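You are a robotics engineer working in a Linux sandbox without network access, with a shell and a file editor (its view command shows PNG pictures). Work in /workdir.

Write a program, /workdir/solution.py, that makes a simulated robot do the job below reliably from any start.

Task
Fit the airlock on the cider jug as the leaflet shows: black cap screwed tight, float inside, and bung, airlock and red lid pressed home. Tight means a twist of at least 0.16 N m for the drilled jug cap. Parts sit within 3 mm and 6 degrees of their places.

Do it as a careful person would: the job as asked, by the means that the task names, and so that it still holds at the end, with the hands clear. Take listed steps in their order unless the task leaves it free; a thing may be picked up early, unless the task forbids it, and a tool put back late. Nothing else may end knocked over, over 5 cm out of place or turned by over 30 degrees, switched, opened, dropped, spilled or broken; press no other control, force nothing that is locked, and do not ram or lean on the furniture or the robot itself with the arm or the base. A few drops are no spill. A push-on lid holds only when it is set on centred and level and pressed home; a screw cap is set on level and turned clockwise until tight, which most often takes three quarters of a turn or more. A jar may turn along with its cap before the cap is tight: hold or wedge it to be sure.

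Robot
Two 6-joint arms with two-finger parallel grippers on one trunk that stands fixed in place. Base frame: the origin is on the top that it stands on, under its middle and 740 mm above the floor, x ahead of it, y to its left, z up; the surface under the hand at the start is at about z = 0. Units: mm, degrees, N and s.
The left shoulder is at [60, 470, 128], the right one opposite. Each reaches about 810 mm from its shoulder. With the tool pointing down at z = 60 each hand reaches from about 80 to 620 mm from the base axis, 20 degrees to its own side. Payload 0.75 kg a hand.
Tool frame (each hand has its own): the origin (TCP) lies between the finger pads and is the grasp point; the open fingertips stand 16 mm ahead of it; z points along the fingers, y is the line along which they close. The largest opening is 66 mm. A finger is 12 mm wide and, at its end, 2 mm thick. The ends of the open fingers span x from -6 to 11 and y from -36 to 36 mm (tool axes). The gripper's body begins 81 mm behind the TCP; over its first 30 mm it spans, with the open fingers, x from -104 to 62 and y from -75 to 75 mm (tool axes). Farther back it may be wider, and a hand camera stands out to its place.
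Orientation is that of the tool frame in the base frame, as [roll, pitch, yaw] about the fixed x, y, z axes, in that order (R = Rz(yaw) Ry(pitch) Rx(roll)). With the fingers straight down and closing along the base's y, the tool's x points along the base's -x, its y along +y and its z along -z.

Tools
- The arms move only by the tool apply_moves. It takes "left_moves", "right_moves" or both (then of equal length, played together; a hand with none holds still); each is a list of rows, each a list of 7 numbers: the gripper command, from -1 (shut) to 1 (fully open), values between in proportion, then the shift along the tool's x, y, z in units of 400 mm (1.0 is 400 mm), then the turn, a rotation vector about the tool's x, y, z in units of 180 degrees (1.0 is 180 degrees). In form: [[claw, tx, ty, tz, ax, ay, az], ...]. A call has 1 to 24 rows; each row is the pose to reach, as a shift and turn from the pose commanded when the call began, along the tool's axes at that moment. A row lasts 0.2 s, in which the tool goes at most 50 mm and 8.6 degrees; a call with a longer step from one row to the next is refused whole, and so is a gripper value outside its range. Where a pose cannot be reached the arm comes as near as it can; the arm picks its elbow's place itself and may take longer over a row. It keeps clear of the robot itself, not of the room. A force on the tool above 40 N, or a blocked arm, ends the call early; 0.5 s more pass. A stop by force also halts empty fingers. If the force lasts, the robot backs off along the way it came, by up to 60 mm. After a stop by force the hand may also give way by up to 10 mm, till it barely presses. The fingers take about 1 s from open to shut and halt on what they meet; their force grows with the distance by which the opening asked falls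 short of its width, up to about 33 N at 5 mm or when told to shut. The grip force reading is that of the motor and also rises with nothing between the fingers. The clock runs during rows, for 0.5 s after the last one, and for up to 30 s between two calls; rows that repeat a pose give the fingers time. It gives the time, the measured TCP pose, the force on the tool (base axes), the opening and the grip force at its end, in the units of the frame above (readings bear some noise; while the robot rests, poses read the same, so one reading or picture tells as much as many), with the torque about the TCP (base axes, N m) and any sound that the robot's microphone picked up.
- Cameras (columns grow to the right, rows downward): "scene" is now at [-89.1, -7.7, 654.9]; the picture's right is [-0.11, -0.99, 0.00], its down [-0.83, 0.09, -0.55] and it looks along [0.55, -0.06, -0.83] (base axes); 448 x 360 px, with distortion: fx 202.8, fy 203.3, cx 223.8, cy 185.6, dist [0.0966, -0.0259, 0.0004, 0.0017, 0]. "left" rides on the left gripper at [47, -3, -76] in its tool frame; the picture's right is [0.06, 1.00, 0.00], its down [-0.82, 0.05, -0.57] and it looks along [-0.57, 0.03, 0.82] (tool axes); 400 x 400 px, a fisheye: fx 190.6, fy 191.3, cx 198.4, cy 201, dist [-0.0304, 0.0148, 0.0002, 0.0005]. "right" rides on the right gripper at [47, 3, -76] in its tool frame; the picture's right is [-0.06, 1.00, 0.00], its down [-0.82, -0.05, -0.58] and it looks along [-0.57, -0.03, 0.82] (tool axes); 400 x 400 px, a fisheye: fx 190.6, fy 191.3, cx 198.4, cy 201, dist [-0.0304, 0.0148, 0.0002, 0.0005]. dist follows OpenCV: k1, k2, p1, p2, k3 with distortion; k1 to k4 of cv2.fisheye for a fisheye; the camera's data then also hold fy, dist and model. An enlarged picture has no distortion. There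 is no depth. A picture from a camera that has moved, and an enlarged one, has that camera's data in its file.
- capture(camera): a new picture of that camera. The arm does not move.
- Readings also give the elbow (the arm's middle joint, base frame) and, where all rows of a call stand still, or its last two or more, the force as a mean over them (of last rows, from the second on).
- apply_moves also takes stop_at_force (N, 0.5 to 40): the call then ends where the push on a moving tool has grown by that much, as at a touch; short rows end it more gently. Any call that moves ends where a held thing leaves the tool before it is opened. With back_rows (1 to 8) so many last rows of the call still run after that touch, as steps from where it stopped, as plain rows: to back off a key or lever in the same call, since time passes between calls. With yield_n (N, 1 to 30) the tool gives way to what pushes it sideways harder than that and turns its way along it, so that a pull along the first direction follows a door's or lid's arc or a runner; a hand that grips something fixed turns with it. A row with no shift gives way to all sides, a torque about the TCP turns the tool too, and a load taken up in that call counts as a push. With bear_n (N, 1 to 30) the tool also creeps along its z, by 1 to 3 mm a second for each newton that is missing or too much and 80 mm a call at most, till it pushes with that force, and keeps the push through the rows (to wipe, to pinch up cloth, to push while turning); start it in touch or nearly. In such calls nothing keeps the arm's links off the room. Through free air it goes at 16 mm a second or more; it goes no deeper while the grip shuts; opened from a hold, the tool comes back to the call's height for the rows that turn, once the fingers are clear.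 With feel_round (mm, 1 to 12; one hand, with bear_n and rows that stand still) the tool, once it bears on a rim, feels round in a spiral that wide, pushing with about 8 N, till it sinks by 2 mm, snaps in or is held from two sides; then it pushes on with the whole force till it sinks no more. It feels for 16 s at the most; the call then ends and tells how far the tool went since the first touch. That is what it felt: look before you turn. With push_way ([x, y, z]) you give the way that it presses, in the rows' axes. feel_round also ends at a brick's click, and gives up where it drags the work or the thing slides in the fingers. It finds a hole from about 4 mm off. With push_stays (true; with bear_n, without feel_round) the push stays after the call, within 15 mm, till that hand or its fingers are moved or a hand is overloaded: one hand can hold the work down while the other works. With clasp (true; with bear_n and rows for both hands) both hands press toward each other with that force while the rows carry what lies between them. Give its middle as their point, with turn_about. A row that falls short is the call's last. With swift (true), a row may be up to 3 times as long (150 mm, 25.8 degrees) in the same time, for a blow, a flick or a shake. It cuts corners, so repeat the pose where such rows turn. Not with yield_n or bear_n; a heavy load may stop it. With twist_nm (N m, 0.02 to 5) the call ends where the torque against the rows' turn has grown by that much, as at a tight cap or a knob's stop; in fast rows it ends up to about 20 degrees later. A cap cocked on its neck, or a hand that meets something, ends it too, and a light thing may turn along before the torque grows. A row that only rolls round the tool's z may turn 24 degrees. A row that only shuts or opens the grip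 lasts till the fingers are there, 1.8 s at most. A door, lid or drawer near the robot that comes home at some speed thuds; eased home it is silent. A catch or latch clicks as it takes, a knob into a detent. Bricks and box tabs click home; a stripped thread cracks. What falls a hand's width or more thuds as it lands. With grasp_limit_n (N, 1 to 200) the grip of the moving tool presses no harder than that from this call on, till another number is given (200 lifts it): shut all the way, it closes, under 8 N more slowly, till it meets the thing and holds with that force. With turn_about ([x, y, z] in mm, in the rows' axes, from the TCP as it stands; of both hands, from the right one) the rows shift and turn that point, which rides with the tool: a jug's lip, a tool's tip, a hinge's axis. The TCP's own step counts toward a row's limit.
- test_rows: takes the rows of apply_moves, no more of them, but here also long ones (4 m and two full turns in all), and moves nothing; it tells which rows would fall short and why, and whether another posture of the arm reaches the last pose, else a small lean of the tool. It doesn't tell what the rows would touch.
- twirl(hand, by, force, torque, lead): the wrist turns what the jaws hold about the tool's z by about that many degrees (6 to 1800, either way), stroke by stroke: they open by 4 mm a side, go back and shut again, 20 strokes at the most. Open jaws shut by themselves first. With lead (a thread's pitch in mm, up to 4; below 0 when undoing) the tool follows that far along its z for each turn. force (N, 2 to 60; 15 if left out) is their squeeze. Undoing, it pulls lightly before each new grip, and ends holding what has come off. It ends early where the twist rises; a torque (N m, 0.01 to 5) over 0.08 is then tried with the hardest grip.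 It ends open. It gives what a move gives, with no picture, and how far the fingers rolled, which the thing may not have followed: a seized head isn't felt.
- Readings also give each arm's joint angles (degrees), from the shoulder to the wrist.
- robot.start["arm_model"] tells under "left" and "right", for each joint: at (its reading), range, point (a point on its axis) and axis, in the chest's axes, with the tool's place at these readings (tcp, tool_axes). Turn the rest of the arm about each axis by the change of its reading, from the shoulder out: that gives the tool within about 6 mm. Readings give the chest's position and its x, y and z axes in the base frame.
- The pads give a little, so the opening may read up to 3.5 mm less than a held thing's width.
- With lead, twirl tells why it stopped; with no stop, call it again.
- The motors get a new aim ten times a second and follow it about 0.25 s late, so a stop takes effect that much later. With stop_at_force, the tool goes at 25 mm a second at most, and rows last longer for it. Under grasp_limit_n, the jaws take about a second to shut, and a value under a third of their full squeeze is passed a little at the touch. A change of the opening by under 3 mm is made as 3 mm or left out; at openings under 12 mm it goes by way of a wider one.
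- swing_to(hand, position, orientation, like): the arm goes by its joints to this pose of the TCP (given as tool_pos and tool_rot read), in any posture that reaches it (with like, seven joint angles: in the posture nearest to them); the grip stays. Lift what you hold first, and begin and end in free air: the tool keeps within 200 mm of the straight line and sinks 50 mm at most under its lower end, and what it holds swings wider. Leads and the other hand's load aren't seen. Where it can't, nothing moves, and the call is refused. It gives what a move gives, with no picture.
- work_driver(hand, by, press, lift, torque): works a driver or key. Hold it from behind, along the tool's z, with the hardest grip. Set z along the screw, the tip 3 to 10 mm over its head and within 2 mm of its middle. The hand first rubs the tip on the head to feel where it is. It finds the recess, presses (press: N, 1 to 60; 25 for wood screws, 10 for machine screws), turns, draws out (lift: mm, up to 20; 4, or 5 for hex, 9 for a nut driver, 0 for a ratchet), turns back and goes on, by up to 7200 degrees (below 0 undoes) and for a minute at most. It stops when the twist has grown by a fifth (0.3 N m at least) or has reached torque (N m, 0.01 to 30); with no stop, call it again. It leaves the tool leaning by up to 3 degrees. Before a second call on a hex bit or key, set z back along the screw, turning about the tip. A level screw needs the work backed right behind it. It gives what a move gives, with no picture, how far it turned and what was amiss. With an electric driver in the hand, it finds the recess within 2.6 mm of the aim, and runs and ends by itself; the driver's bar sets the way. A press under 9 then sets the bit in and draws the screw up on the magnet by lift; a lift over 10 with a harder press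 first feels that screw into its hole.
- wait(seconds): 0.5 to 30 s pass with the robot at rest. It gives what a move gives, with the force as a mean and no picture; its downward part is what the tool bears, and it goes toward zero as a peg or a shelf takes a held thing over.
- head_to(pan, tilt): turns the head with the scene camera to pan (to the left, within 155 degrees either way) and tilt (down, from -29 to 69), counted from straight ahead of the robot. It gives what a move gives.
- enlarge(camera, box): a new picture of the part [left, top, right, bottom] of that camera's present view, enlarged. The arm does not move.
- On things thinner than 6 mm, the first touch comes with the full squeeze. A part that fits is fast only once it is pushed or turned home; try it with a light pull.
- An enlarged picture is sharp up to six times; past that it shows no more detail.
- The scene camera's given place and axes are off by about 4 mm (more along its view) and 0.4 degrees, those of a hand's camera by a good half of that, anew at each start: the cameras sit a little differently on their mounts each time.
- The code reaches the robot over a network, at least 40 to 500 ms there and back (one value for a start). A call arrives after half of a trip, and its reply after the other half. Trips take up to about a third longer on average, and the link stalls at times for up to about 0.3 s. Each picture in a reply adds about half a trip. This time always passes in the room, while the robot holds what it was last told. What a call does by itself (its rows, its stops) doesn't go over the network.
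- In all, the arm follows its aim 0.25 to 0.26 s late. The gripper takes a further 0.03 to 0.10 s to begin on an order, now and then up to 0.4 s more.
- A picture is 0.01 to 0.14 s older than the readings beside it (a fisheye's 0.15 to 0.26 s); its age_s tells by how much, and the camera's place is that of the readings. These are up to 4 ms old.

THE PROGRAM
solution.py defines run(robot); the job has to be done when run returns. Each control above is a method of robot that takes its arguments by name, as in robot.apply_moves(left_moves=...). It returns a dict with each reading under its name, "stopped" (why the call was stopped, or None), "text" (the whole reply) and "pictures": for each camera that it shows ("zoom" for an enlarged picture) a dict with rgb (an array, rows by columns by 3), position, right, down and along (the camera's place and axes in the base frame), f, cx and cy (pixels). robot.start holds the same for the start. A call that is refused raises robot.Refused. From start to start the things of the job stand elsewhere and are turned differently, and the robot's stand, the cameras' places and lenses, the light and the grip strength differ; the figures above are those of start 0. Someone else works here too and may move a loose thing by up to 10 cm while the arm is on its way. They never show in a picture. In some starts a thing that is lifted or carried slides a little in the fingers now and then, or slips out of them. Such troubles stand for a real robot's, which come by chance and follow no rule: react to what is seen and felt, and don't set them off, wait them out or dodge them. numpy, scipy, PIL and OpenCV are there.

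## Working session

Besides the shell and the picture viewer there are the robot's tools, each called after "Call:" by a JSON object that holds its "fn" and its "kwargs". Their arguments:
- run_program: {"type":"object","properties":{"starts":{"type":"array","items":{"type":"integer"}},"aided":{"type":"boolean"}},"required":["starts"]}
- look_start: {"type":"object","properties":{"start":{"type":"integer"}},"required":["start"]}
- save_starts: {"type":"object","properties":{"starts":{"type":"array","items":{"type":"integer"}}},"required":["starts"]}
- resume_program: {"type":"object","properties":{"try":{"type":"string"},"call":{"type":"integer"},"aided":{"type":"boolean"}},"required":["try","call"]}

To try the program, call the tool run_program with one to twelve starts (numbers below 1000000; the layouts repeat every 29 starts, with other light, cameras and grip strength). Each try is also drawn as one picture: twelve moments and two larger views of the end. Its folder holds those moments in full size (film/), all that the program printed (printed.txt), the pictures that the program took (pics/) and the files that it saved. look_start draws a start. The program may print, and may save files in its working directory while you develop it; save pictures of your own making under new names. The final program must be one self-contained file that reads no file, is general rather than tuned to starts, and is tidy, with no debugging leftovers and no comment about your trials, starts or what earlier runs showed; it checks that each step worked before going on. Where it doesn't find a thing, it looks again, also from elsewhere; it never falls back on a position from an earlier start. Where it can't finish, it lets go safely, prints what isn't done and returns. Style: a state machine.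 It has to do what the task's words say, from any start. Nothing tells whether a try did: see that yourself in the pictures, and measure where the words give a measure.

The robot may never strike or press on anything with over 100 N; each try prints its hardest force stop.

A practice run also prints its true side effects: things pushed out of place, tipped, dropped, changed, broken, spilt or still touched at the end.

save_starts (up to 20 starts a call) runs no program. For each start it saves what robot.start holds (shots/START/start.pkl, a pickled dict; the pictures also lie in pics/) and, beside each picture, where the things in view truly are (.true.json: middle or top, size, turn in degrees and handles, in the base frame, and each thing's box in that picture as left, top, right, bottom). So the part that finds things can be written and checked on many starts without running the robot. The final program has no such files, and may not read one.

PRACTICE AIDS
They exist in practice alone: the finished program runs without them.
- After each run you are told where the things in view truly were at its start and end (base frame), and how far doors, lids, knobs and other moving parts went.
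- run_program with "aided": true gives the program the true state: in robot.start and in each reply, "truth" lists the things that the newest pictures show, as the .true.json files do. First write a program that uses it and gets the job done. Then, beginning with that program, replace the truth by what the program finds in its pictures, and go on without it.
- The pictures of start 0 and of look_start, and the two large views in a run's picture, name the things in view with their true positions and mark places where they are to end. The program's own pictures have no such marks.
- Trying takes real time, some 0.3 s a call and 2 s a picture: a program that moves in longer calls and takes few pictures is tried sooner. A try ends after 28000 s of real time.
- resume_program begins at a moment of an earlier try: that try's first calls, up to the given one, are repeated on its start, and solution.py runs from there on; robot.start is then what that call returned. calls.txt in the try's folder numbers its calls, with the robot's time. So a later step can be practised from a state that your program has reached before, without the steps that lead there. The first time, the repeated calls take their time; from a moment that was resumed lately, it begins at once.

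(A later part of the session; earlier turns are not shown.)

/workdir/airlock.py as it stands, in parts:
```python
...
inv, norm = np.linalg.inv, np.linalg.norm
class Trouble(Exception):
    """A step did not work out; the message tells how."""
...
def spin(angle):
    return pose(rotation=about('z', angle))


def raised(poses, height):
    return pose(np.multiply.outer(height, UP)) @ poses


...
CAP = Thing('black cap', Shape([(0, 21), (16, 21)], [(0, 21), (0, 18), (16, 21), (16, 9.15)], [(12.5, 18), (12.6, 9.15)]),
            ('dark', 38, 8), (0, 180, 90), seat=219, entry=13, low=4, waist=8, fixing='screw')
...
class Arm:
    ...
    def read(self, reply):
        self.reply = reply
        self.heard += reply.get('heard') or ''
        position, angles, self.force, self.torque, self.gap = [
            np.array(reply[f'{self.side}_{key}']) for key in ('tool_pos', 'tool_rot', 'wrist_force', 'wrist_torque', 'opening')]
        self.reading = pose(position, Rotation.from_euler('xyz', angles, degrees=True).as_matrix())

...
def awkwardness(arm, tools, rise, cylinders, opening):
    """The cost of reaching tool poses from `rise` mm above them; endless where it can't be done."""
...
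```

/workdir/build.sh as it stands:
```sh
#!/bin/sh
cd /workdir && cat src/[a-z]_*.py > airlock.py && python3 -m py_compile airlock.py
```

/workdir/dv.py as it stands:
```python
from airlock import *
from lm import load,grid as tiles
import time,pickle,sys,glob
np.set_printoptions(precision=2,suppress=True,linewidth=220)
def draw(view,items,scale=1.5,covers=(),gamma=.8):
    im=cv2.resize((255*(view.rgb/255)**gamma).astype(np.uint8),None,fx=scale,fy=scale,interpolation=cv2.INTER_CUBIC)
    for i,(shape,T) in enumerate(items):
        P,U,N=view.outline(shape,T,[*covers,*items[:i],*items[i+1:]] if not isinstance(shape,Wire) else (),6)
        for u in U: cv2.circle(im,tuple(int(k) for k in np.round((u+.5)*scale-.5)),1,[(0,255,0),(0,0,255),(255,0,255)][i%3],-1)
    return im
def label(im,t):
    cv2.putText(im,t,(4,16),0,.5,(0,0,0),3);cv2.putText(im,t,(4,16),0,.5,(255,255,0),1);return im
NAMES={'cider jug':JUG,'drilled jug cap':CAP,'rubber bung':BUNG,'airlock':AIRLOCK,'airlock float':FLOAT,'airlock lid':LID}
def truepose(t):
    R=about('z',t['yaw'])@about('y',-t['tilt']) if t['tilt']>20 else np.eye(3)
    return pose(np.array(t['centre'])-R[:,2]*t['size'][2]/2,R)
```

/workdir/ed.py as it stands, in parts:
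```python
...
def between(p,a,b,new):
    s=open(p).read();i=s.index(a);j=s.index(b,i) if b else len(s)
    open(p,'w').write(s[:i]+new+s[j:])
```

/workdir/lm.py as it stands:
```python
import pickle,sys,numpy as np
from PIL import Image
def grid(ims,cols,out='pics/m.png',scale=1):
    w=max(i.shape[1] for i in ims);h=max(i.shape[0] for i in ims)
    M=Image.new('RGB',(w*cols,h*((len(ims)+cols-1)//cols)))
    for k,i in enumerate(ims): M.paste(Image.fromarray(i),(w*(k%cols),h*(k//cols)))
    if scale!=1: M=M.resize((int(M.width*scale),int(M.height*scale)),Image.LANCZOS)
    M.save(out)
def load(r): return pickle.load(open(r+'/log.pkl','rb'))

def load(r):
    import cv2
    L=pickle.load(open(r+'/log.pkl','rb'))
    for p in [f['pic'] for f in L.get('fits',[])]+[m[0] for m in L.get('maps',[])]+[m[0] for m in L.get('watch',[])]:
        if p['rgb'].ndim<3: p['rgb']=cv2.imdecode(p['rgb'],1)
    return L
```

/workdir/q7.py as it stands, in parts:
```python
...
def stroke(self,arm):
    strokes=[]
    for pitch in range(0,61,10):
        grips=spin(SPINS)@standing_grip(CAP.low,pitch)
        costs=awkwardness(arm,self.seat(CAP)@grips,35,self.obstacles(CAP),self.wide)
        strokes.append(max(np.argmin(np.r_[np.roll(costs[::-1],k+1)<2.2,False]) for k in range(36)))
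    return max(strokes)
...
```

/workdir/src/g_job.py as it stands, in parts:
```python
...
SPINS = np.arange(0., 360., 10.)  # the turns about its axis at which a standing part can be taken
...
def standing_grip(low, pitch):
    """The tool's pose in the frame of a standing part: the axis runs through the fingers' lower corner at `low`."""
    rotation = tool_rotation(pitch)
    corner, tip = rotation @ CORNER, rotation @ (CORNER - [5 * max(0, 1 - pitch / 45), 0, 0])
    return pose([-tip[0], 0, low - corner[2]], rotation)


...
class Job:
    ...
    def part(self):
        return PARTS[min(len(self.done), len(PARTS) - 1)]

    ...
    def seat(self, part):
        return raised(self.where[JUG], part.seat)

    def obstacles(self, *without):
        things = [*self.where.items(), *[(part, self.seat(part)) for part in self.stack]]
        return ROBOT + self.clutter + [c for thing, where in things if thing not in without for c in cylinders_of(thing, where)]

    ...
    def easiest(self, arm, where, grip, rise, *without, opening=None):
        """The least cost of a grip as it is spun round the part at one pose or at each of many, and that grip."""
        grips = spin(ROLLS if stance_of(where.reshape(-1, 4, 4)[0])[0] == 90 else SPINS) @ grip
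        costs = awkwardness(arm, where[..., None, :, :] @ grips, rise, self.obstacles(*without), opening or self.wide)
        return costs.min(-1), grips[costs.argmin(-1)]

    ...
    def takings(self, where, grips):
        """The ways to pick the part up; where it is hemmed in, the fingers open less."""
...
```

```bash
cd /workdir; cat > q11.py <<'EOF'
from dv import *
import re
rows=[]
for r in sorted(glob.glob('runs/02[1-9]*')+glob.glob('runs/03*')):
    try: L=load(r);txt=open(r+'/log.txt').read()
    except Exception: continue
    st=[(int(m[3]),m[0],m[1],m[2]) for m in re.findall(r'^> (\w+) +(\w+) (\w) c(\d+)',txt,re.M)]
    sc=[i for i,s in enumerate(st) if s[1]=='screw']
    if not sc or sc[-1]+1>=len(st): continue
    a,b=st[sc[0]][0],st[sc[-1]+1][0]+3
    J=[(n,np.r_[t['centre'][:2],t['yaw']]) for n,name,k,rep in L['calls'] for t in rep.get('truth') or [] if t['name']=='cider jug' and a-3<=n<=b]
    if not J: continue
    d=J[-1][1]-J[0][1];d[2]=(d[2]+180)%360-180
    t=[int(m) for m in re.findall(r'twists (\d+) ',txt)];dd=np.diff([0]+t)
    side={'l':'left','r':'right'}[st[sc[-1]][3]]
    tw=[(rep[side+'_wrist_torque'][2],*rep[side+'_wrist_force']) for n,name,k,rep in L['calls'] if st[sc[-1]][0]<n<=st[sc[-1]+1][0]-3 and name=='apply_moves']
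    rows.append((dd.max(),r[5:],side[0],t[-1],dd[-1],round(norm(d[:2])),round(d[2]),np.array(tw[-1]).round(1 ).tolist() if tw else None))
for r in sorted(rows): print(*r)
EOF
python3 q11.py
```

```text
2 029_start215 l 37 0 1 1 None
5 023_start171 l 52 5 0 0 [0.8, -4.4, 5.7, 13.0]
5 026_start200 l 49 1 1 -2 [0.4, 0.7, -7.4, 12.3]
5 030_start204 r 51 2 19 -27 [0.7, 7.0, 7.1, 12.7]
6 025_start186 l 50 6 2 -5 [0.9, -6.1, 3.6, 12.5]
6 030_start215 l 50 2 17 -26 [0.5, -0.1, -7.3, 11.9]
7 025_start189 r 49 3 4 1 [0.8, 6.1, 8.4, 12.8]
8 024_start177 l 49 7 1 -1 [1.0, -7.0, 4.6, 12.3]
8 025_start192 l 49 8 1 -4 [0.8, -6.0, 6.7, 13.2]
8 025_start194 r 50 6 0 0 [0.9, 2.0, -5.4, 12.2]
8 028_start206 l 49 6 4 -3 [0.6, -3.2, 0.1, 11.6]
9 022_start164 l 49 5 6 -13 [0.6, -0.5, -5.2, 12.4]
9 023_start172 l 49 6 2 -3 [0.8, -3.9, 0.4, 11.0]
9 024_start179 r 51 1 1 -3 [0.3, -5.3, -8.1, 7.1]
9 024_start185 l 49 9 1 -1 [0.7, -9.4, 4.3, 11.5]
9 026_start201 l 50 6 3 -12 [0.8, -4.9, 3.1, 11.6]
9 029_start214 l 49 1 1 -1 [0.7, 4.0, -11.4, 12.8]
9 030_start201 l 48 8 0 -1 [0.8, -6.6, 6.0, 13.3]
11 022_start165 l 49 7 0 0 [0.7, -4.0, 2.3, 9.4]
11 022_start166 l 49 5 1 -5 [0.8, 1.7, -4.7, 13.2]
11 023_start173 r 49 9 1 -5 [0.7, 1.7, -4.7, 11.2]
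11 024_start183 l 49 4 0 0 [0.6, -1.2, -3.7, 13.6]
11 025_start193 r 49 9 0 0 [0.9, 0.7, -6.1, 11.3]
11 025_start195 l 49 8 0 0 [0.4, -4.5, 2.5, 10.5]
11 026_start202 r 49 4 3 -7 [0.8, 5.1, 3.7, 11.5]
11 028_start212 l 49 2 2 -4 [0.8, 1.0, -9.5, 12.7]
11 029_start212 l 49 2 1 -2 [0.8, 1.2, -9.7, 12.1]
12 022_start162 l 49 12 1 -3 [0.9, -8.3, 3.0, 12.6]
12 027_start207 r 49 7 2 -15 [0.7, -1.4, -3.5, 11.2]
13 024_start181 l 50 10 0 -1 [1.0, -6.8, 5.1, 8.5]
13 027_start210 l 49 9 1 -9 [0.7, -3.7, 1.7, 13.0]
13 030_start219 l 48 3 0 1 [0.5, 2.8, -8.6, 11.6]
14 027_start208 r 49 13 1 0 [0.9, 4.7, 4.0, 14.1]
21 021_start151 l 49 6 1 -3 [0.6, -9.5, 10.2, -0.7]
21 022_start161 l 48 12 0 0 [1.1, -7.3, 7.1, 10.5]
21 023_start169 l 50 20 0 -1 [0.7, 1.7, -11.0, 15.4]
21 024_start176 l 49 1 3 -5 [0.8, -4.1, 8.5, 7.3]
21 025_start188 l 49 20 1 -5 [0.8, 0.8, -2.7, 15.2]
21 025_start190 l 49 5 1 -3 [0.8, -2.6, 0.6, 11.4]
21 026_start198 l 49 6 0 -2 [0.7, -3.9, 6.8, 7.5]
21 027_start209 l 49 18 3 -5 [0.8, -3.1, 3.0, 11.3]
22 021_start153 r 48 17 2 -6 [0.5, 2.1, 1.8, 3.6]
22 021_start155 l 50 2 1 -12 [0.5, -4.0, 3.7, -0.3]
22 021_start158 l 48 2 1 -2 [0.8, -2.6, 0.9, 3.6]
22 022_start159 l 48 1 0 0 [0.9, -5.3, 4.4, 8.7]
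22 023_start167 l 49 3 0 0 [0.8, -5.5, 4.2, 7.6]
22 024_start174 l 48 1 0 0 [0.6, -5.2, 4.1, 8.3]
22 024_start175 l 49 20 0 0 [0.8, 3.6, -4.7, 12.0]
22 024_start180 l 50 1 3 -10 [0.7, -4.6, 4.2, 9.2]
22 024_start182 r 48 20 1 0 [0.7, 2.3, 2.6, 12.8]
22 024_start184 l 48 20 0 0 [1.0, 1.2, -5.1, 15.4]
22 025_start187 l 48 15 0 0 [0.7, -0.8, -1.2, 12.2]
22 025_start191 l 48 20 1 -3 [0.7, 3.0, -5.2, 15.5]
22 025_start196 l 49 22 1 -12 [0.8, -0.9, -2.1, 13.1]
22 025_start197 r 49 14 0 -6 [0.9, 0.3, 0.5, 11.5]
22 026_start199 l 50 20 1 -12 [0.8, 0.9, -3.1, 8.5]
22 026_start203 l 48 1 0 -1 [0.8, -7.1, 3.0, 8.2]
22 026_start204 l 49 20 1 -12 [0.7, -2.0, -0.7, 8.8]
22 027_start211 r 48 18 0 0 [0.9, 3.0, 1.8, 11.2]
22 028_start211 r 48 18 0 0 [0.7, 2.6, 0.9, 13.5]
22 028_start213 l 48 13 0 0 [0.6, -1.0, 0.1, 11.9]
22 029_start213 l 48 21 0 -3 [0.7, -2.0, 0.4, 8.3]
22 029_start216 l 49 21 2 -8 [0.6, 3.0, -4.1, 14.4]
22 029_start217 l 48 21 1 -1 [0.7, -4.8, 4.1, 6.7]
22 030_start218 l 49 20 0 0 [0.5, 1.4, -4.3, 10.9]
22 030_start220 l 48 20 0 -1 [0.7, 0.5, -3.6, 12.4]
```

```bash
cd /workdir; cat > q12.py <<'EOF'
from dv import *
import re
r=sys.argv[1];a,b=int(sys.argv[2]),int(sys.argv[3]);side=sys.argv[4]
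L=load(r);txt=open(r+'/log.txt').read()
st=[(int(m[3]),m[0]) for m in re.findall(r'^> (\w+) +(\w+) (\w) c(\d+)',txt,re.M)]
for n,name,k,rep in L['calls']:
    if a<=n<=b:
        T={t['name']:t for t in rep.get('truth') or []}
        j=T.get('cider jug');c=T.get('drilled jug cap')
        print(n,[s for m,s in st if m<n][-1],name[:5],len(k.get(side+'_moves',[])),rep.get(side+'_tool_pos'),rep.get(side+'_wrist_force'),rep.get(side+'_wrist_torque'),rep.get(side+'_opening'),'jug',j and (j['centre'],j['yaw'],j.get('tilt')),'cap',c and c['yaw'])
EOF
python3 q12.py runs/030_start204 212 251 right; echo; python3 q12.py runs/030_start215 204 228 left
```

```text
212 regrip apply 4 [265.2, 138.5, 228.5] [0.4, 2.8, 4.3] [-0.13, 0.04, 0.03] 62.4 jug ([266.0, 148.0, 116.0], -69.0, 0) cap 17.0
213 regrip apply 2 [266.4, 139.8, 233.7] [3.6, 7.7, -1.1] [-0.12, 0.03, 0.06] 62.4 jug ([266.0, 148.0, 116.0], -69.0, 0) cap 17.0
214 regrip apply 2 [266.4, 139.0, 232.6] [8.1, 14.6, 3.4] [-0.05, 0.12, 0.06] 62.4 jug ([266.0, 148.0, 116.0], -69.0, 0) cap 17.0
215 regrip apply 1 [265.6, 138.7, 232.1] [8.6, 15.6, 3.6] [-0.2, 0.04, 0.08] 41.4 jug ([266.0, 148.0, 116.0], -69.0, 0) cap 16.0
216 screw apply 5 [261.8, 138.1, 233.8] [7.1, 12.9, 11.4] [0.17, 0.24, 0.19] 41.4 jug ([266.0, 148.0, 116.0], -69.0, 0) cap 1.0
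217 screw apply 3 [259.2, 138.5, 235.3] [7.0, 14.9, 12.2] [-0.01, 0.25, 0.14] 41.4 jug ([265.0, 148.0, 116.0], -69.0, 0) cap -13.0
218 screw apply 4 [257.8, 139.1, 237.5] [3.1, 7.4, 11.2] [0.44, 0.01, 0.2] 41.4 jug ([265.0, 147.0, 116.0], -69.0, 0) cap -28.0
219 screw apply 4 [256.5, 141.5, 239.6] [0.9, -0.4, 12.1] [0.41, 0.02, 0.35] 41.2 jug ([266.0, 148.0, 116.0], -69.0, 0) cap -43.0
220 screw apply 3 [254.3, 143.6, 241.3] [-0.7, -7.6, 12.6] [0.25, -0.16, 0.26] 41.2 jug ([266.0, 148.0, 116.0], -69.0, 0) cap -58.0
221 screw apply 4 [254.4, 143.6, 241.2] [0.9, 1.1, 0.3] [0.19, -0.08, 0.02] 41.2 jug ([266.0, 148.0, 116.0], -69.0, 0) cap -58.0
222 screw apply 1 [254.1, 142.6, 239.5] [0.5, -0.9, -1.5] [0.11, -0.02, 0.04] 62.2 jug ([266.0, 148.0, 116.0], -69.0, 0) cap -58.0
223 screw apply 3 [253.5, 141.8, 262.4] [-0.7, -15.1, -4.3] [0.13, 0.02, 0.04] 62.2 jug ([266.0, 148.0, 116.0], -69.0, 0) cap -58.0
224 regrip apply 13 [263.2, 136.9, 264.3] [-9.6, -13.7, -4.7] [-0.01, -0.01, -0.14] 62.2 jug ([266.0, 148.0, 116.0], -69.0, 0) cap -58.0
225 regrip enlar 0 None None None None jug ([266.0, 148.0, 116.0], -69.0, 0) cap -58.0
226 regrip apply 4 [265.4, 138.9, 229.6] [1.8, 3.5, 3.6] [-0.14, 0.06, 0.05] 62.2 jug ([266.0, 148.0, 116.0], -69.0, 0) cap -58.0
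227 regrip apply 2 [266.8, 139.0, 229.3] [-2.8, -2.0, 0.7] [-0.01, -0.04, -0.16] 62.2 jug ([266.0, 148.0, 116.0], -69.0, 0) cap -58.0
228 regrip apply 2 [266.0, 138.4, 228.6] [4.4, 8.4, -1.2] [0.11, -0.07, -0.03] 62.2 jug ([266.0, 148.0, 116.0], -69.0, 0) cap -58.0
229 regrip apply 2 [266.6, 137.4, 230.7] [-0.2, -1.0, -4.5] [0.03, 0.1, -0.1] 62.2 jug ([266.0, 148.0, 116.0], -69.0, 0) cap -58.0
230 regrip apply 1 [266.3, 137.3, 231.4] [-1.7, 0.0, -0.2] [0.14, 0.08, -0.08] 40.3 jug ([266.0, 148.0, 116.0], -69.0, 0) cap -58.0
231 screw apply 6 [263.6, 135.7, 232.9] [7.3, 13.8, 12.2] [-0.04, 0.1, 0.26] 40.3 jug ([267.0, 147.0, 116.0], -71.0, 0) cap -73.0
232 screw apply 3 [267.9, 133.5, 234.8] [7.7, 13.5, 11.9] [-0.04, 0.23, 0.2] 40.3 jug ([274.0, 143.0, 116.0], -79.0, 0) cap -88.0
233 screw apply 4 [267.9, 133.1, 234.7] [-0.4, 3.7, -0.2] [0.17, -0.07, -0.15] 40.3 jug ([274.0, 143.0, 116.0], -79.0, 0) cap -88.0
234 screw apply 1 [268.4, 132.5, 233.6] [-1.0, -2.4, -1.6] [0.17, -0.09, 0.03] 62.2 jug ([274.0, 143.0, 116.0], -79.0, 0) cap -88.0
235 screw apply 3 [267.8, 131.8, 259.0] [0.1, -0.5, -5.6] [0.09, -0.08, 0.01] 62.2 jug ([274.0, 143.0, 116.0], -79.0, 0) cap -88.0
236 regrip apply 6 [262.8, 136.9, 264.5] [-9.1, -14.0, -5.2] [0.01, -0.06, -0.14] 62.2 jug ([274.0, 143.0, 116.0], -79.0, 0) cap -88.0
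237 regrip enlar 0 None None None None jug ([274.0, 143.0, 116.0], -79.0, 0) cap -88.0
238 regrip apply 4 [274.2, 134.8, 225.7] [1.1, 3.2, 4.4] [-0.18, 0.04, 0.05] 62.2 jug ([274.0, 143.0, 116.0], -79.0, 0) cap -88.0
239 regrip apply 2 [273.6, 134.0, 230.1] [-1.2, -0.2, -5.4] [0.06, -0.03, -0.08] 62.2 jug ([274.0, 143.0, 116.0], -79.0, 0) cap -88.0
240 regrip apply 2 [276.3, 134.0, 231.0] [0.8, 1.6, -4.4] [-0.03, 0.06, 0.14] 62.2 jug ([274.0, 143.0, 116.0], -79.0, 0) cap -88.0
241 regrip apply 2 [276.6, 134.3, 232.4] [2.2, 1.9, -4.4] [0.05, -0.19, -0.03] 62.2 jug ([274.0, 143.0, 116.0], -79.0, 0) cap -88.0
242 regrip apply 2 [273.6, 134.4, 235.0] [-4.7, -8.0, -1.2] [-0.1, -0.11, 0.17] 62.2 jug ([274.0, 143.0, 116.0], -79.0, 0) cap -88.0
243 regrip apply 2 [273.7, 134.6, 228.4] [2.6, 2.7, 4.0] [-0.1, 0.01, 0.05] 62.2 jug ([274.0, 143.0, 116.0], -79.0, 0) cap -88.0
244 regrip apply 2 [273.7, 134.5, 227.3] [-7.7, -13.3, -3.7] [0.12, -0.05, -0.02] 62.2 jug ([274.0, 143.0, 116.0], -79.0, 0) cap -88.0
245 regrip apply 2 [275.0, 134.7, 230.8] [8.3, 15.2, 3.1] [-0.15, 0.07, 0.06] 62.2 jug ([274.0, 143.0, 116.0], -79.0, 0) cap -88.0
246 regrip apply 1 [274.1, 134.4, 230.2] [1.7, 4.8, -0.6] [0.01, -0.26, -0.11] 40.3 jug ([274.0, 143.0, 116.0], -79.0, 0) cap -88.0
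247 screw apply 5 [272.8, 132.1, 231.9] [8.2, 12.7, 13.0] [-0.02, 0.2, 0.4] 40.3 jug ([277.0, 141.0, 116.0], -83.0, 0) cap -102.0
248 screw apply 3 [274.5, 128.7, 233.0] [7.0, 7.1, 12.7] [-0.08, 0.37, 0.66] 40.3 jug ([281.0, 137.0, 116.0], -95.0, 0) cap -114.0
249 screw apply 4 [274.1, 128.4, 233.0] [0.3, 2.2, 0.5] [0.19, -0.1, -0.15] 40.3 jug ([280.0, 137.0, 116.0], -95.0, 0) cap -114.0
250 screw apply 1 [274.5, 127.8, 232.3] [-1.2, -2.2, -2.1] [0.13, -0.11, 0.01] 62.2 jug ([280.0, 137.0, 116.0], -95.0, 0) cap -114.0
251 screw apply 3 [274.3, 127.3, 257.4] [0.4, -0.7, -6.2] [0.1, -0.07, 0.0] 62.2 jug ([280.0, 137.0, 116.0], -95.0, 0) cap -114.0

204 regrip enlar 0 None None None None jug ([420.0, -60.0, 116.0], 131.0, 0) cap 4.0
205 regrip apply 3 [403.5, -69.3, 249.3] [0.2, -0.4, 3.7] [0.12, 0.16, 0.1] 62.4 jug ([420.0, -60.0, 116.0], 131.0, 0) cap 4.0
206 regrip apply 2 [402.5, -70.3, 250.9] [-3.2, 12.8, -2.6] [-0.03, 0.09, -0.13] 62.4 jug ([420.0, -60.0, 116.0], 131.0, 0) cap 4.0
207 regrip apply 2 [403.3, -70.1, 249.1] [6.2, -17.2, 2.0] [0.11, 0.1, 0.08] 62.4 jug ([420.0, -60.0, 116.0], 131.0, 0) cap 4.0
208 regrip apply 2 [402.8, -69.2, 250.2] [-0.2, -3.0, -4.6] [-0.04, -0.04, 0.11] 62.4 jug ([420.0, -60.0, 116.0], 131.0, 0) cap 4.0
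209 regrip apply 1 [402.4, -69.5, 252.5] [-1.7, 5.5, -2.6] [-0.08, -0.26, -0.16] 40.3 jug ([420.0, -60.0, 116.0], 131.0, 0) cap 3.0
210 screw apply 6 [400.5, -67.4, 251.0] [5.5, -13.8, 12.9] [0.08, -0.29, 0.09] 40.3 jug ([419.0, -60.0, 117.0], 131.0, 1) cap -11.0
211 screw apply 3 [400.9, -65.2, 248.9] [7.0, -12.5, 12.0] [0.25, -0.29, 0.12] 40.3 jug ([419.0, -59.0, 117.0], 131.0, 1) cap -26.0
212 screw apply 3 [403.7, -61.9, 245.9] [5.2, -11.2, 12.3] [0.29, -0.16, 0.08] 40.3 jug ([419.0, -60.0, 117.0], 130.0, 1) cap -40.0
213 screw apply 4 [405.9, -61.8, 240.2] [-4.1, 2.2, 11.9] [-0.02, -0.41, 0.38] 40.6 jug ([417.0, -61.0, 116.0], 128.0, 0) cap -54.0
214 screw apply 4 [406.2, -61.6, 240.4] [-4.2, 4.5, -0.2] [-0.22, -0.17, 0.25] 40.3 jug ([417.0, -61.0, 116.0], 128.0, 0) cap -54.0
215 screw apply 1 [406.3, -61.6, 240.4] [-2.1, 2.4, -1.4] [-0.08, -0.07, 0.06] 62.4 jug ([417.0, -61.0, 116.0], 128.0, 0) cap -54.0
216 screw apply 3 [408.4, -62.9, 266.6] [0.8, -0.2, -4.5] [-0.11, -0.06, 0.03] 62.4 jug ([417.0, -61.0, 116.0], 128.0, 0) cap -54.0
217 regrip apply 14 [404.3, -66.6, 283.0] [-5.3, 14.9, -4.6] [0.03, 0.09, -0.15] 62.4 jug ([417.0, -61.0, 116.0], 128.0, 0) cap -54.0
218 regrip enlar 0 None None None None jug ([417.0, -61.0, 116.0], 128.0, 0) cap -54.0
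219 regrip apply 4 [400.5, -69.6, 247.2] [6.4, -16.5, 2.9] [0.13, 0.11, 0.03] 62.4 jug ([417.0, -61.0, 116.0], 128.0, 0) cap -54.0
220 regrip apply 2 [400.1, -70.0, 248.8] [4.4, -16.5, 2.4] [-0.03, 0.06, 0.09] 62.4 jug ([417.0, -61.0, 116.0], 128.0, 0) cap -54.0
221 regrip apply 2 [399.6, -69.5, 250.3] [1.3, -2.3, -4.5] [0.09, -0.1, -0.13] 62.4 jug ([417.0, -61.0, 116.0], 128.0, 0) cap -54.0
222 regrip apply 2 [399.8, -70.0, 248.9] [-4.2, 10.7, -2.9] [0.1, -0.04, 0.14] 62.4 jug ([417.0, -61.0, 116.0], 128.0, 0) cap -54.0
223 regrip apply 1 [399.8, -71.4, 249.7] [-2.7, 11.0, 0.2] [-0.11, -0.19, -0.12] 40.6 jug ([417.0, -61.0, 116.0], 128.0, 0) cap -54.0
224 screw apply 5 [395.0, -70.8, 247.6] [4.1, -12.3, 12.0] [0.15, -0.32, 0.33] 40.6 jug ([413.0, -62.0, 116.0], 123.0, 0) cap -69.0
225 screw apply 3 [390.4, -68.5, 245.3] [-0.1, -7.3, 11.9] [0.08, -0.24, 0.54] 40.8 jug ([408.0, -62.0, 116.0], 110.0, 0) cap -83.0
226 screw apply 4 [390.6, -68.4, 245.5] [-1.6, 1.7, 0.2] [-0.06, -0.3, 0.13] 40.8 jug ([408.0, -62.0, 116.0], 110.0, 0) cap -83.0
227 screw apply 1 [390.5, -67.7, 244.1] [-3.5, 6.0, -2.8] [-0.07, -0.03, 0.01] 61.6 jug ([408.0, -62.0, 116.0], 110.0, 0) cap -83.0
228 screw apply 3 [392.1, -68.1, 270.9] [3.3, -4.3, -1.6] [0.04, 0.06, -0.02] 61.6 jug ([408.0, -62.0, 116.0], 110.0, 0) cap -83.0
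```

```bash
cd /workdir; python3 - <<'EOF'
from ed import *
p='/workdir/src/g_job.py'
between(p,"    def fitting(self, arm, grip):","    def takings(",'''    def stroke(self, arm):
        """The longest clockwise turn that an arm can give the cap in one go, and the grip at which it begins."""
        strokes = []
        for pitch in range(0, 61, 10):
            grips = spin(SPINS) @ standing_grip(CAP.low, pitch)
            costs = awkwardness(arm, self.seat(CAP) @ grips, 35, self.obstacles(CAP), self.wide)
            lengths = [np.argmin(np.r_[np.roll(costs[::-1], k + 1) < 2.2, False]) for k in range(len(SPINS))]
            strokes.append((max(lengths) * SPINS[1], grips[np.argmax(lengths)]))
        return max(strokes, key=lambda stroke: stroke[0])

    def fitting(self, arm, grip):
        """The cost of bringing the part home by a grip, and the tool's pose on the seated part."""
        mouth = raised(self.seat(self.part), max(self.part.entry - 18, 0))
        cost, grip = self.easiest(arm, mouth, grip, max(45, self.clear), *self.stack, self.part)
        if self.part is CAP:             # an arm that is stretched out turns it in short strokes, and rocks the jug
            cost += (max(150 - self.stroke(arm)[0], 0) / 30) ** 2
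        return cost, grip

''')
between(p,"        arm, strokes = self.arm, []\n","            raise Trouble('the hand has no room to turn the cap')\n        self.reach_for","""        length, grip = self.stroke(self.arm)
        if length < 30:
""")
EOF
./build.sh; sed -n '/def screw(/,/def reach_for/p' src/g_job.py; cp exp_dev.py solution.py
```

```text
    def screw(self):
        """Turn the cap clockwise as far as the arm can, or until it is tight."""
        arm = self.arm
        for angle in range(0, 360, 15):
            caps = pose((arm.tool @ self.held)[:3, 3], about('z', -angle - np.array([0, 5, 10, 15.])) @ self.goal[:3, :3])
            tools = caps @ inv(self.held)
            if self.fast or not np.isfinite(awkwardness(arm, tools[-1:], 25, self.obstacles(CAP), self.wide)[0]):
                break
            postures = arm.solve(tools)
            way = np.clip((postures[-1] - postures[0]) / .5, -1, 1)
            weight = 5 if len(self.twists) < 24 else 15      # once the thread has caught, weight keeps the jug from turning
            commands = [command_for(posture, way) - arm.giving(weight * UP) for posture in postures[1:]]
            if not arm.play(paced([arm.aim, *commands], 15)):
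                raise Trouble('the hand was stopped while it turned the cap')
            self.twists.append(arm.torque[2])
            self.fast = np.mean(self.twists[-2:]) > min(np.median(self.twists), .25) + TWIST
        arm.ease()
        self.proud = self.height()
        self.let_go()
        if not angle and not self.fast:
            raise Trouble('the hand has no room to turn the cap')
        return 'inspect' if self.fast or len(self.twists) > 100 else 'regrip'

    def regrip(self):
        """Take the cap anew, where the longest clockwise stroke begins."""
        length, grip = self.stroke(self.arm)
        if length < 30:
            raise Trouble('the hand has no room to turn the cap')
        self.reach_for(grip, self.wide, 0)
        self.grasp()
        return 'screw'

    def reach_for(self, grip, opening, over):
```

Call:
{"fn": "run_program", "kwargs": {"starts": [244,233,229,221,222,223,224,225,226,227,228,230], "aided": true}}

```text
start 244: the program ran to its end; ended at 564 s after 401 calls; force stops 0; side effects: none; picture: runs/031_start244/film.png
truly, at the start (base frame, mm): cider jug middle [425.0, -59.0, 116.0], turned 136.0 degrees; airlock float middle [141.0, -211.0, 18.0], turned -169.0 degrees; drilled jug cap middle [197.0, 252.0, 8.0], turned -163.0 degrees; rubber bung middle [105.0, -10.0, 13.0], turned 160.0 degrees; airlock middle [335.0, 85.0, 18.0], turned 15.0 degrees; airlock lid middle [264.0, -15.0, 7.0], turned 46.0 degrees; airlock block middle [250.0, -170.0, 13.0], turned -90.0 degrees; leaflet middle [613.0, 340.0, 133.0], turned -105.0 degrees
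truly, at the end (base frame, mm): cider jug middle [426.0, -130.0, 116.0], turned 133.0 degrees; airlock float middle [427.0, -131.0, 301.0], turned -118.0 degrees; drilled jug cap middle [426.0, -130.0, 227.0], turned 144.0 degrees; rubber bung middle [426.0, -130.0, 238.0], turned 50.0 degrees; airlock middle [426.0, -130.0, 282.0], turned -146.0 degrees; airlock lid middle [426.0, -130.0, 326.0], turned 94.0 degrees
   MOVED c13 cider jug [425.0, -59.0, 116.0]->[425.0, -114.0, 116.0]
pick: the jug has been moved
   MOVED c14 cider jug [425.0, -114.0, 116.0]->[425.0, -127.0, 116.0]
The airlock is fitted.

start 233: the program ran to its end; ended at 483 s after 390 calls; force stops 0; side effects: none; picture: runs/031_start233/film.png
truly, at the start (base frame, mm): cider jug middle [323.0, 226.0, 116.0], turned -66.0 degrees; airlock float middle [349.0, -230.0, 18.0], turned 119.0 degrees; drilled jug cap middle [332.0, -29.0, 8.0], turned -14.0 degrees; rubber bung middle [129.0, -106.0, 13.0], turned -95.0 degrees; airlock middle [243.0, -36.0, 18.0], turned -72.0 degrees; airlock lid middle [293.0, -358.0, 7.0], turned -168.0 degrees; leaflet middle [554.0, 332.0, 133.0], turned -83.0 degrees; airlock block middle [200.0, -220.0, 13.0], turned -90.0 degrees; scrumpy bottle middle [640.0, -550.0, 125.0], turned -76.0 degrees; scrumpy bottle middle [620.0, -650.0, 125.0], turned -101.0 degrees
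truly, at the end (base frame, mm): cider jug middle [323.0, 226.0, 116.0], turned -69.0 degrees; airlock float middle [324.0, 225.0, 301.0], turned 147.0 degrees; drilled jug cap middle [323.0, 226.0, 227.0], turned -68.0 degrees; rubber bung middle [323.0, 226.0, 238.0], turned 28.0 degrees; airlock middle [323.0, 226.0, 282.0], turned 125.0 degrees; airlock lid middle [323.0, 226.0, 326.0], turned 71.0 degrees
   MOVED c307 airlock lid [405.0, 75.0, 61.0]->[399.0, 89.0, 60.0]
The airlock is fitted.

start 229: the program ran to its end; ended at 441 s after 381 calls; force stops 0; side effects: none; picture: runs/031_start229/film.png
truly, at the start (base frame, mm): cider jug middle [169.0, -128.0, 116.0], turned -175.0 degrees; airlock float middle [317.0, -51.0, 18.0], turned 12.0 degrees; drilled jug cap middle [221.0, 112.0, 8.0], turned 109.0 degrees; rubber bung middle [301.0, -103.0, 13.0], turned 108.0 degrees; airlock middle [375.0, -145.0, 18.0], turned 87.0 degrees; airlock lid middle [364.0, -275.0, 7.0], turned 124.0 degrees; airlock block middle [200.0, -270.0, 13.0], turned -90.0 degrees; leaflet middle [572.0, 115.0, 133.0], turned -80.0 degrees
truly, at the end (base frame, mm): cider jug middle [169.0, -128.0, 116.0], turned -180.0 degrees; airlock float middle [170.0, -126.0, 301.0], turned -40.0 degrees; drilled jug cap middle [169.0, -128.0, 227.0], turned 111.0 degrees; rubber bung middle [169.0, -128.0, 238.0], turned 48.0 degrees; airlock middle [169.0, -128.0, 282.0], turned -89.0 degrees; airlock lid middle [169.0, -128.0, 326.0], turned -157.0 degrees
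   MOVED c16 drilled jug cap [221.0, 112.0, 8.0]->[134.0, 98.0, 8.0]
pick: the black cap is not where it was
The airlock is fitted.

start 221: the program ran to its end; ended at 440 s after 368 calls; force stops 0; side effects: none; picture: runs/031_start221/film.png
truly, at the start (base frame, mm): cider jug middle [339.0, -64.0, 116.0], turned -104.0 degrees; airlock float middle [227.0, 43.0, 18.0], turned 54.0 degrees; drilled jug cap middle [116.0, 5.0, 8.0], turned -7.0 degrees; rubber bung middle [152.0, 143.0, 13.0], turned 98.0 degrees; airlock middle [219.0, -382.0, 18.0], turned -135.0 degrees; airlock lid middle [159.0, -98.0, 7.0], turned -120.0 degrees; leaflet middle [507.0, 390.0, 133.0], turned -92.0 degrees; scrumpy bottle middle [640.0, -550.0, 125.0], turned -76.0 degrees; airlock block middle [200.0, -220.0, 13.0], turned -90.0 degrees; scrumpy bottle middle [620.0, -650.0, 125.0], turned -101.0 degrees
truly, at the end (base frame, mm): cider jug middle [339.0, -64.0, 116.0], turned -104.0 degrees; airlock float middle [339.0, -64.0, 301.0], turned 94.0 degrees; drilled jug cap middle [339.0, -64.0, 227.0], turned -76.0 degrees; rubber bung middle [339.0, -64.0, 238.0], turned 29.0 degrees; airlock middle [339.0, -64.0, 282.0], turned -106.0 degrees; airlock lid middle [339.0, -64.0, 326.0], turned 171.0 degrees; leaflet middle [507.0, 390.0, 133.0], turned -92.0 degrees
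The airlock is fitted.

start 222: the program ran to its end; ended at 541 s after 453 calls; force stops 0; side effects: none; picture: runs/031_start222/film.png
truly, at the start (base frame, mm): cider jug middle [325.0, -22.0, 116.0], turned 15.0 degrees; airlock float middle [186.0, -153.0, 18.0], turned -146.0 degrees; drilled jug cap middle [149.0, 95.0, 8.0], turned 154.0 degrees; rubber bung middle [330.0, 281.0, 13.0], turned -140.0 degrees; airlock middle [91.0, -137.0, 18.0], turned -133.0 degrees; airlock lid middle [345.0, -231.0, 7.0], turned -61.0 degrees; airlock block middle [250.0, -220.0, 13.0], turned -90.0 degrees; leaflet middle [556.0, 165.0, 133.0], turned -89.0 degrees
truly, at the end (base frame, mm): cider jug middle [325.0, -22.0, 116.0], turned 15.0 degrees; airlock float middle [326.0, -23.0, 301.0], turned 161.0 degrees; drilled jug cap middle [325.0, -22.0, 227.0], turned 110.0 degrees; rubber bung middle [325.0, -22.0, 238.0], turned -126.0 degrees; airlock middle [325.0, -22.0, 282.0], turned -125.0 degrees; airlock lid middle [325.0, -22.0, 326.0], turned -11.0 degrees
   MOVED c24 drilled jug cap [149.0, 95.0, 8.0]->[167.0, 157.0, 8.0]
pick: the black cap is not where it was
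The airlock is fitted.

start 223: the program ran to its end; ended at 538 s after 409 calls; force stops 0; side effects: none; picture: runs/031_start223/film.png
truly, at the start (base frame, mm): cider jug middle [261.0, 58.0, 116.0], turned 6.0 degrees; airlock float middle [184.0, -352.0, 18.0], turned -57.0 degrees; drilled jug cap middle [70.0, 214.0, 8.0], turned 126.0 degrees; rubber bung middle [282.0, 196.0, 13.0], turned 11.0 degrees; airlock middle [105.0, 61.0, 18.0], turned 82.0 degrees; airlock lid middle [50.0, -103.0, 7.0], turned 172.0 degrees; leaflet middle [548.0, 186.0, 133.0], turned -83.0 degrees; scrumpy bottle middle [640.0, -500.0, 125.0], turned -76.0 degrees; scrumpy bottle middle [620.0, -600.0, 125.0], turned -101.0 degrees; airlock block middle [200.0, -170.0, 13.0], turned -90.0 degrees
truly, at the end (base frame, mm): cider jug middle [261.0, 57.0, 116.0], turned -5.0 degrees; drilled jug cap middle [261.0, 57.0, 227.0], turned 75.0 degrees; rubber bung middle [261.0, 57.0, 238.0], turned -161.0 degrees; airlock middle [261.0, 57.0, 282.0], turned 154.0 degrees; airlock lid middle [261.0, 57.0, 326.0], turned -98.0 degrees
   MOVED c176 rubber bung [282.0, 196.0, 13.0]->[297.0, 208.0, 14.0]
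   MOVED c177 rubber bung [297.0, 208.0, 14.0]->[359.0, 256.0, 13.0]
pick: the bung is not where it was
The airlock is fitted.

start 224: the program ran to its end; ended at 464 s after 392 calls; force stops 0; side effects: none; picture: runs/031_start224/film.png
truly, at the start (base frame, mm): cider jug middle [386.0, 78.0, 116.0], turned 16.0 degrees; airlock float middle [355.0, -54.0, 18.0], turned 4.0 degrees; drilled jug cap middle [192.0, 76.0, 8.0], turned -146.0 degrees; rubber bung middle [193.0, 220.0, 13.0], turned 93.0 degrees; airlock middle [277.0, -109.0, 18.0], turned -99.0 degrees; airlock lid middle [348.0, -181.0, 7.0], turned 74.0 degrees; airlock block middle [250.0, -220.0, 13.0], turned -90.0 degrees; leaflet middle [630.0, 162.0, 133.0], turned -93.0 degrees
truly, at the end (base frame, mm): cider jug middle [386.0, 78.0, 116.0], turned 15.0 degrees; airlock float middle [385.0, 76.0, 301.0], turned -43.0 degrees; drilled jug cap middle [386.0, 78.0, 227.0], turned -178.0 degrees; rubber bung middle [386.0, 78.0, 238.0], turned 18.0 degrees; airlock middle [386.0, 78.0, 282.0], turned -114.0 degrees; airlock lid middle [386.0, 78.0, 326.0], turned 94.0 degrees
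The airlock is fitted.

start 225: the program ran to its end; ended at 437 s after 337 calls; force stops 0; side effects: none; picture: runs/031_start225/film.png
truly, at the start (base frame, mm): cider jug middle [333.0, 111.0, 116.0], turned -84.0 degrees; airlock float middle [315.0, -172.0, 18.0], turned 13.0 degrees; drilled jug cap middle [68.0, 182.0, 8.0], turned -135.0 degrees; rubber bung middle [415.0, 236.0, 13.0], turned 51.0 degrees; airlock middle [163.0, 26.0, 18.0], turned 35.0 degrees; airlock lid middle [93.0, -103.0, 7.0], turned -61.0 degrees; scrumpy bottle middle [620.0, -550.0, 125.0], turned -101.0 degrees; leaflet middle [568.0, 376.0, 133.0], turned -85.0 degrees; scrumpy bottle middle [640.0, -450.0, 125.0], turned -76.0 degrees
truly, at the end (base frame, mm): cider jug middle [333.0, 111.0, 116.0], turned -85.0 degrees; airlock float middle [333.0, 112.0, 301.0], turned 5.0 degrees; drilled jug cap middle [333.0, 111.0, 227.0], turned -37.0 degrees; rubber bung middle [333.0, 111.0, 238.0], turned 63.0 degrees; airlock middle [333.0, 111.0, 282.0], turned 62.0 degrees; airlock lid middle [333.0, 111.0, 326.0], turned 39.0 degrees
The airlock is fitted.

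start 226: the program ran to its end; ended at 556 s after 342 calls; force stops 0; side effects: none; picture: runs/031_start226/film.png
truly, at the start (base frame, mm): cider jug middle [377.0, -375.0, 116.0], turned -166.0 degrees; airlock float middle [397.0, -134.0, 18.0], turned -133.0 degrees; drilled jug cap middle [151.0, 149.0, 8.0], turned -166.0 degrees; rubber bung middle [340.0, -50.0, 13.0], turned 180.0 degrees; airlock middle [399.0, 101.0, 18.0], turned 97.0 degrees; airlock lid middle [217.0, 61.0, 7.0], turned -1.0 degrees; airlock block middle [250.0, -220.0, 13.0], turned -90.0 degrees; leaflet middle [647.0, 274.0, 133.0], turned -86.0 degrees
truly, at the end (base frame, mm): cider jug middle [441.0, -380.0, 116.0], turned -165.0 degrees; airlock float middle [443.0, -379.0, 301.0], turned -89.0 degrees; drilled jug cap middle [441.0, -380.0, 227.0], turned 95.0 degrees; rubber bung middle [441.0, -380.0, 238.0], turned -147.0 degrees; airlock middle [441.0, -380.0, 282.0], turned 174.0 degrees; airlock lid middle [441.0, -380.0, 326.0], turned -141.0 degrees
   MOVED c12 cider jug [377.0, -375.0, 116.0]->[442.0, -380.0, 116.0]
carry: the jug is not where it was
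The airlock is fitted.

start 227: the program ran to its end; ended at 606 s after 487 calls; force stops 0; side effects: none; picture: runs/031_start227/film.png
truly, at the start (base frame, mm): cider jug middle [190.0, 18.0, 116.0], turned 64.0 degrees; airlock float middle [305.0, -136.0, 18.0], turned 115.0 degrees; drilled jug cap middle [327.0, 152.0, 8.0], turned -52.0 degrees; rubber bung middle [100.0, 225.0, 13.0], turned -127.0 degrees; airlock middle [357.0, -227.0, 18.0], turned 111.0 degrees; airlock lid middle [270.0, -282.0, 7.0], turned 40.0 degrees; airlock block middle [150.0, -220.0, 13.0], turned -90.0 degrees; leaflet middle [531.0, 223.0, 133.0], turned -82.0 degrees
truly, at the end (base frame, mm): cider jug middle [192.0, 18.0, 116.0], turned 54.0 degrees; airlock float middle [195.0, 17.0, 301.0], turned -177.0 degrees; drilled jug cap middle [192.0, 18.0, 227.0], turned -125.0 degrees; rubber bung middle [192.0, 18.0, 238.0], turned -30.0 degrees; airlock middle [192.0, 18.0, 282.0], turned -104.0 degrees; airlock lid middle [192.0, 18.0, 326.0], turned 1.0 degrees; scrumpy bottle middle [570.0, -650.0, 125.0], turned -101.0 degrees
   MOVED c32 drilled jug cap [327.0, 154.0, 63.0]->[333.0, 170.0, 65.0]
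set_on: the airlock does not go in
The airlock is fitted.

start 228: the program ran to its end; ended at 566 s after 428 calls; force stops 0; side effects: none; picture: runs/031_start228/film.png
truly, at the start (base frame, mm): cider jug middle [246.0, 326.0, 116.0], turned 127.0 degrees; airlock float middle [47.0, -95.0, 18.0], turned 84.0 degrees; drilled jug cap middle [200.0, 142.0, 8.0], turned -102.0 degrees; rubber bung middle [321.0, 36.0, 13.0], turned 63.0 degrees; airlock middle [277.0, -355.0, 18.0], turned -80.0 degrees; airlock lid middle [114.0, -299.0, 7.0], turned -121.0 degrees; leaflet middle [557.0, 361.0, 133.0], turned -91.0 degrees; scrumpy bottle middle [590.0, -500.0, 125.0], turned -76.0 degrees; scrumpy bottle middle [570.0, -600.0, 125.0], turned -101.0 degrees
truly, at the end (base frame, mm): cider jug middle [246.0, 327.0, 116.0], turned 119.0 degrees; drilled jug cap middle [246.0, 327.0, 227.0], turned -127.0 degrees; rubber bung middle [246.0, 327.0, 238.0], turned 0.0 degrees; airlock middle [246.0, 327.0, 282.0], turned -170.0 degrees; airlock lid middle [246.0, 327.0, 326.0], turned 10.0 degrees; scrumpy bottle middle [570.0, -600.0, 125.0], turned -101.0 degrees
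   MOVED c138 rubber bung [321.0, 36.0, 13.0]->[324.0, -17.0, 13.0]
pick: the bung is not where it was
   MOVED c217 airlock [276.0, -356.0, 72.0]->[244.0, 72.0, 70.0]
The airlock is fitted.

start 230: the program ran to its end; ended at 517 s after 381 calls; force stops 0; side effects: none; picture: runs/031_start230/film.png
truly, at the start (base frame, mm): cider jug middle [332.0, -14.0, 116.0], turned -162.0 degrees; airlock float middle [260.0, -305.0, 18.0], turned 94.0 degrees; drilled jug cap middle [399.0, 133.0, 8.0], turned 74.0 degrees; rubber bung middle [122.0, 49.0, 13.0], turned 29.0 degrees; airlock middle [475.0, -230.0, 18.0], turned 77.0 degrees; airlock lid middle [56.0, -134.0, 7.0], turned 69.0 degrees; airlock block middle [250.0, -220.0, 13.0], turned -90.0 degrees; leaflet middle [591.0, 222.0, 133.0], turned -102.0 degrees
truly, at the end (base frame, mm): cider jug middle [331.0, -15.0, 116.0], turned -172.0 degrees; airlock float middle [331.0, -13.0, 301.0], turned -165.0 degrees; drilled jug cap middle [331.0, -15.0, 227.0], turned 12.0 degrees; rubber bung middle [331.0, -15.0, 238.0], turned -53.0 degrees; airlock middle [331.0, -15.0, 282.0], turned -143.0 degrees; airlock lid middle [331.0, -15.0, 326.0], turned 161.0 degrees
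The airlock is fitted.
```

```bash
cd /workdir; rm -rf src_v7; cp -r src src_v7; ./build.sh; cp airlock.py solution.py; python3 -m pyflakes solution.py 2>&1 | head; awk 'length>130{print FILENAME": "FNR": "length}' solution.py; grep -n -i -E "open\(|pickle|truth|start [0-9]|debug|trial|TODO|/workdir|import " solution.py; python3 - <<'EOF'
import ast,collections,re
s=open('/workdir/solution.py').read();t=ast.parse(s)
names=[n.name for n in ast.walk(t) if isinstance(n,(ast.FunctionDef,ast.ClassDef))]+[x.id for n in t.body if isinstance(n,ast.Assign) for tg in n.targets for x in ast.walk(tg) if isinstance(x,ast.Name)]
print('used once:',[n for n in names if len(re.findall(r'\b'+n+r'\b',s))<2])
attrs=set(re.findall(r'self\.(\w+)',s));print([a for a in attrs if len(re.findall(r'\.'+a+r'\b',s))<2 and 'def '+a not in s])
EOF
wc -l solution.py
```

```text
python3.13: No module named pyflakes
solution.py: 822: 131
6:from collections import namedtuple
7:from contextlib import suppress
8:from dataclasses import dataclass
10:import cv2
11:import numpy as np
12:from scipy.spatial.transform import Rotation
used once: []
[]
1469 solution.py
```

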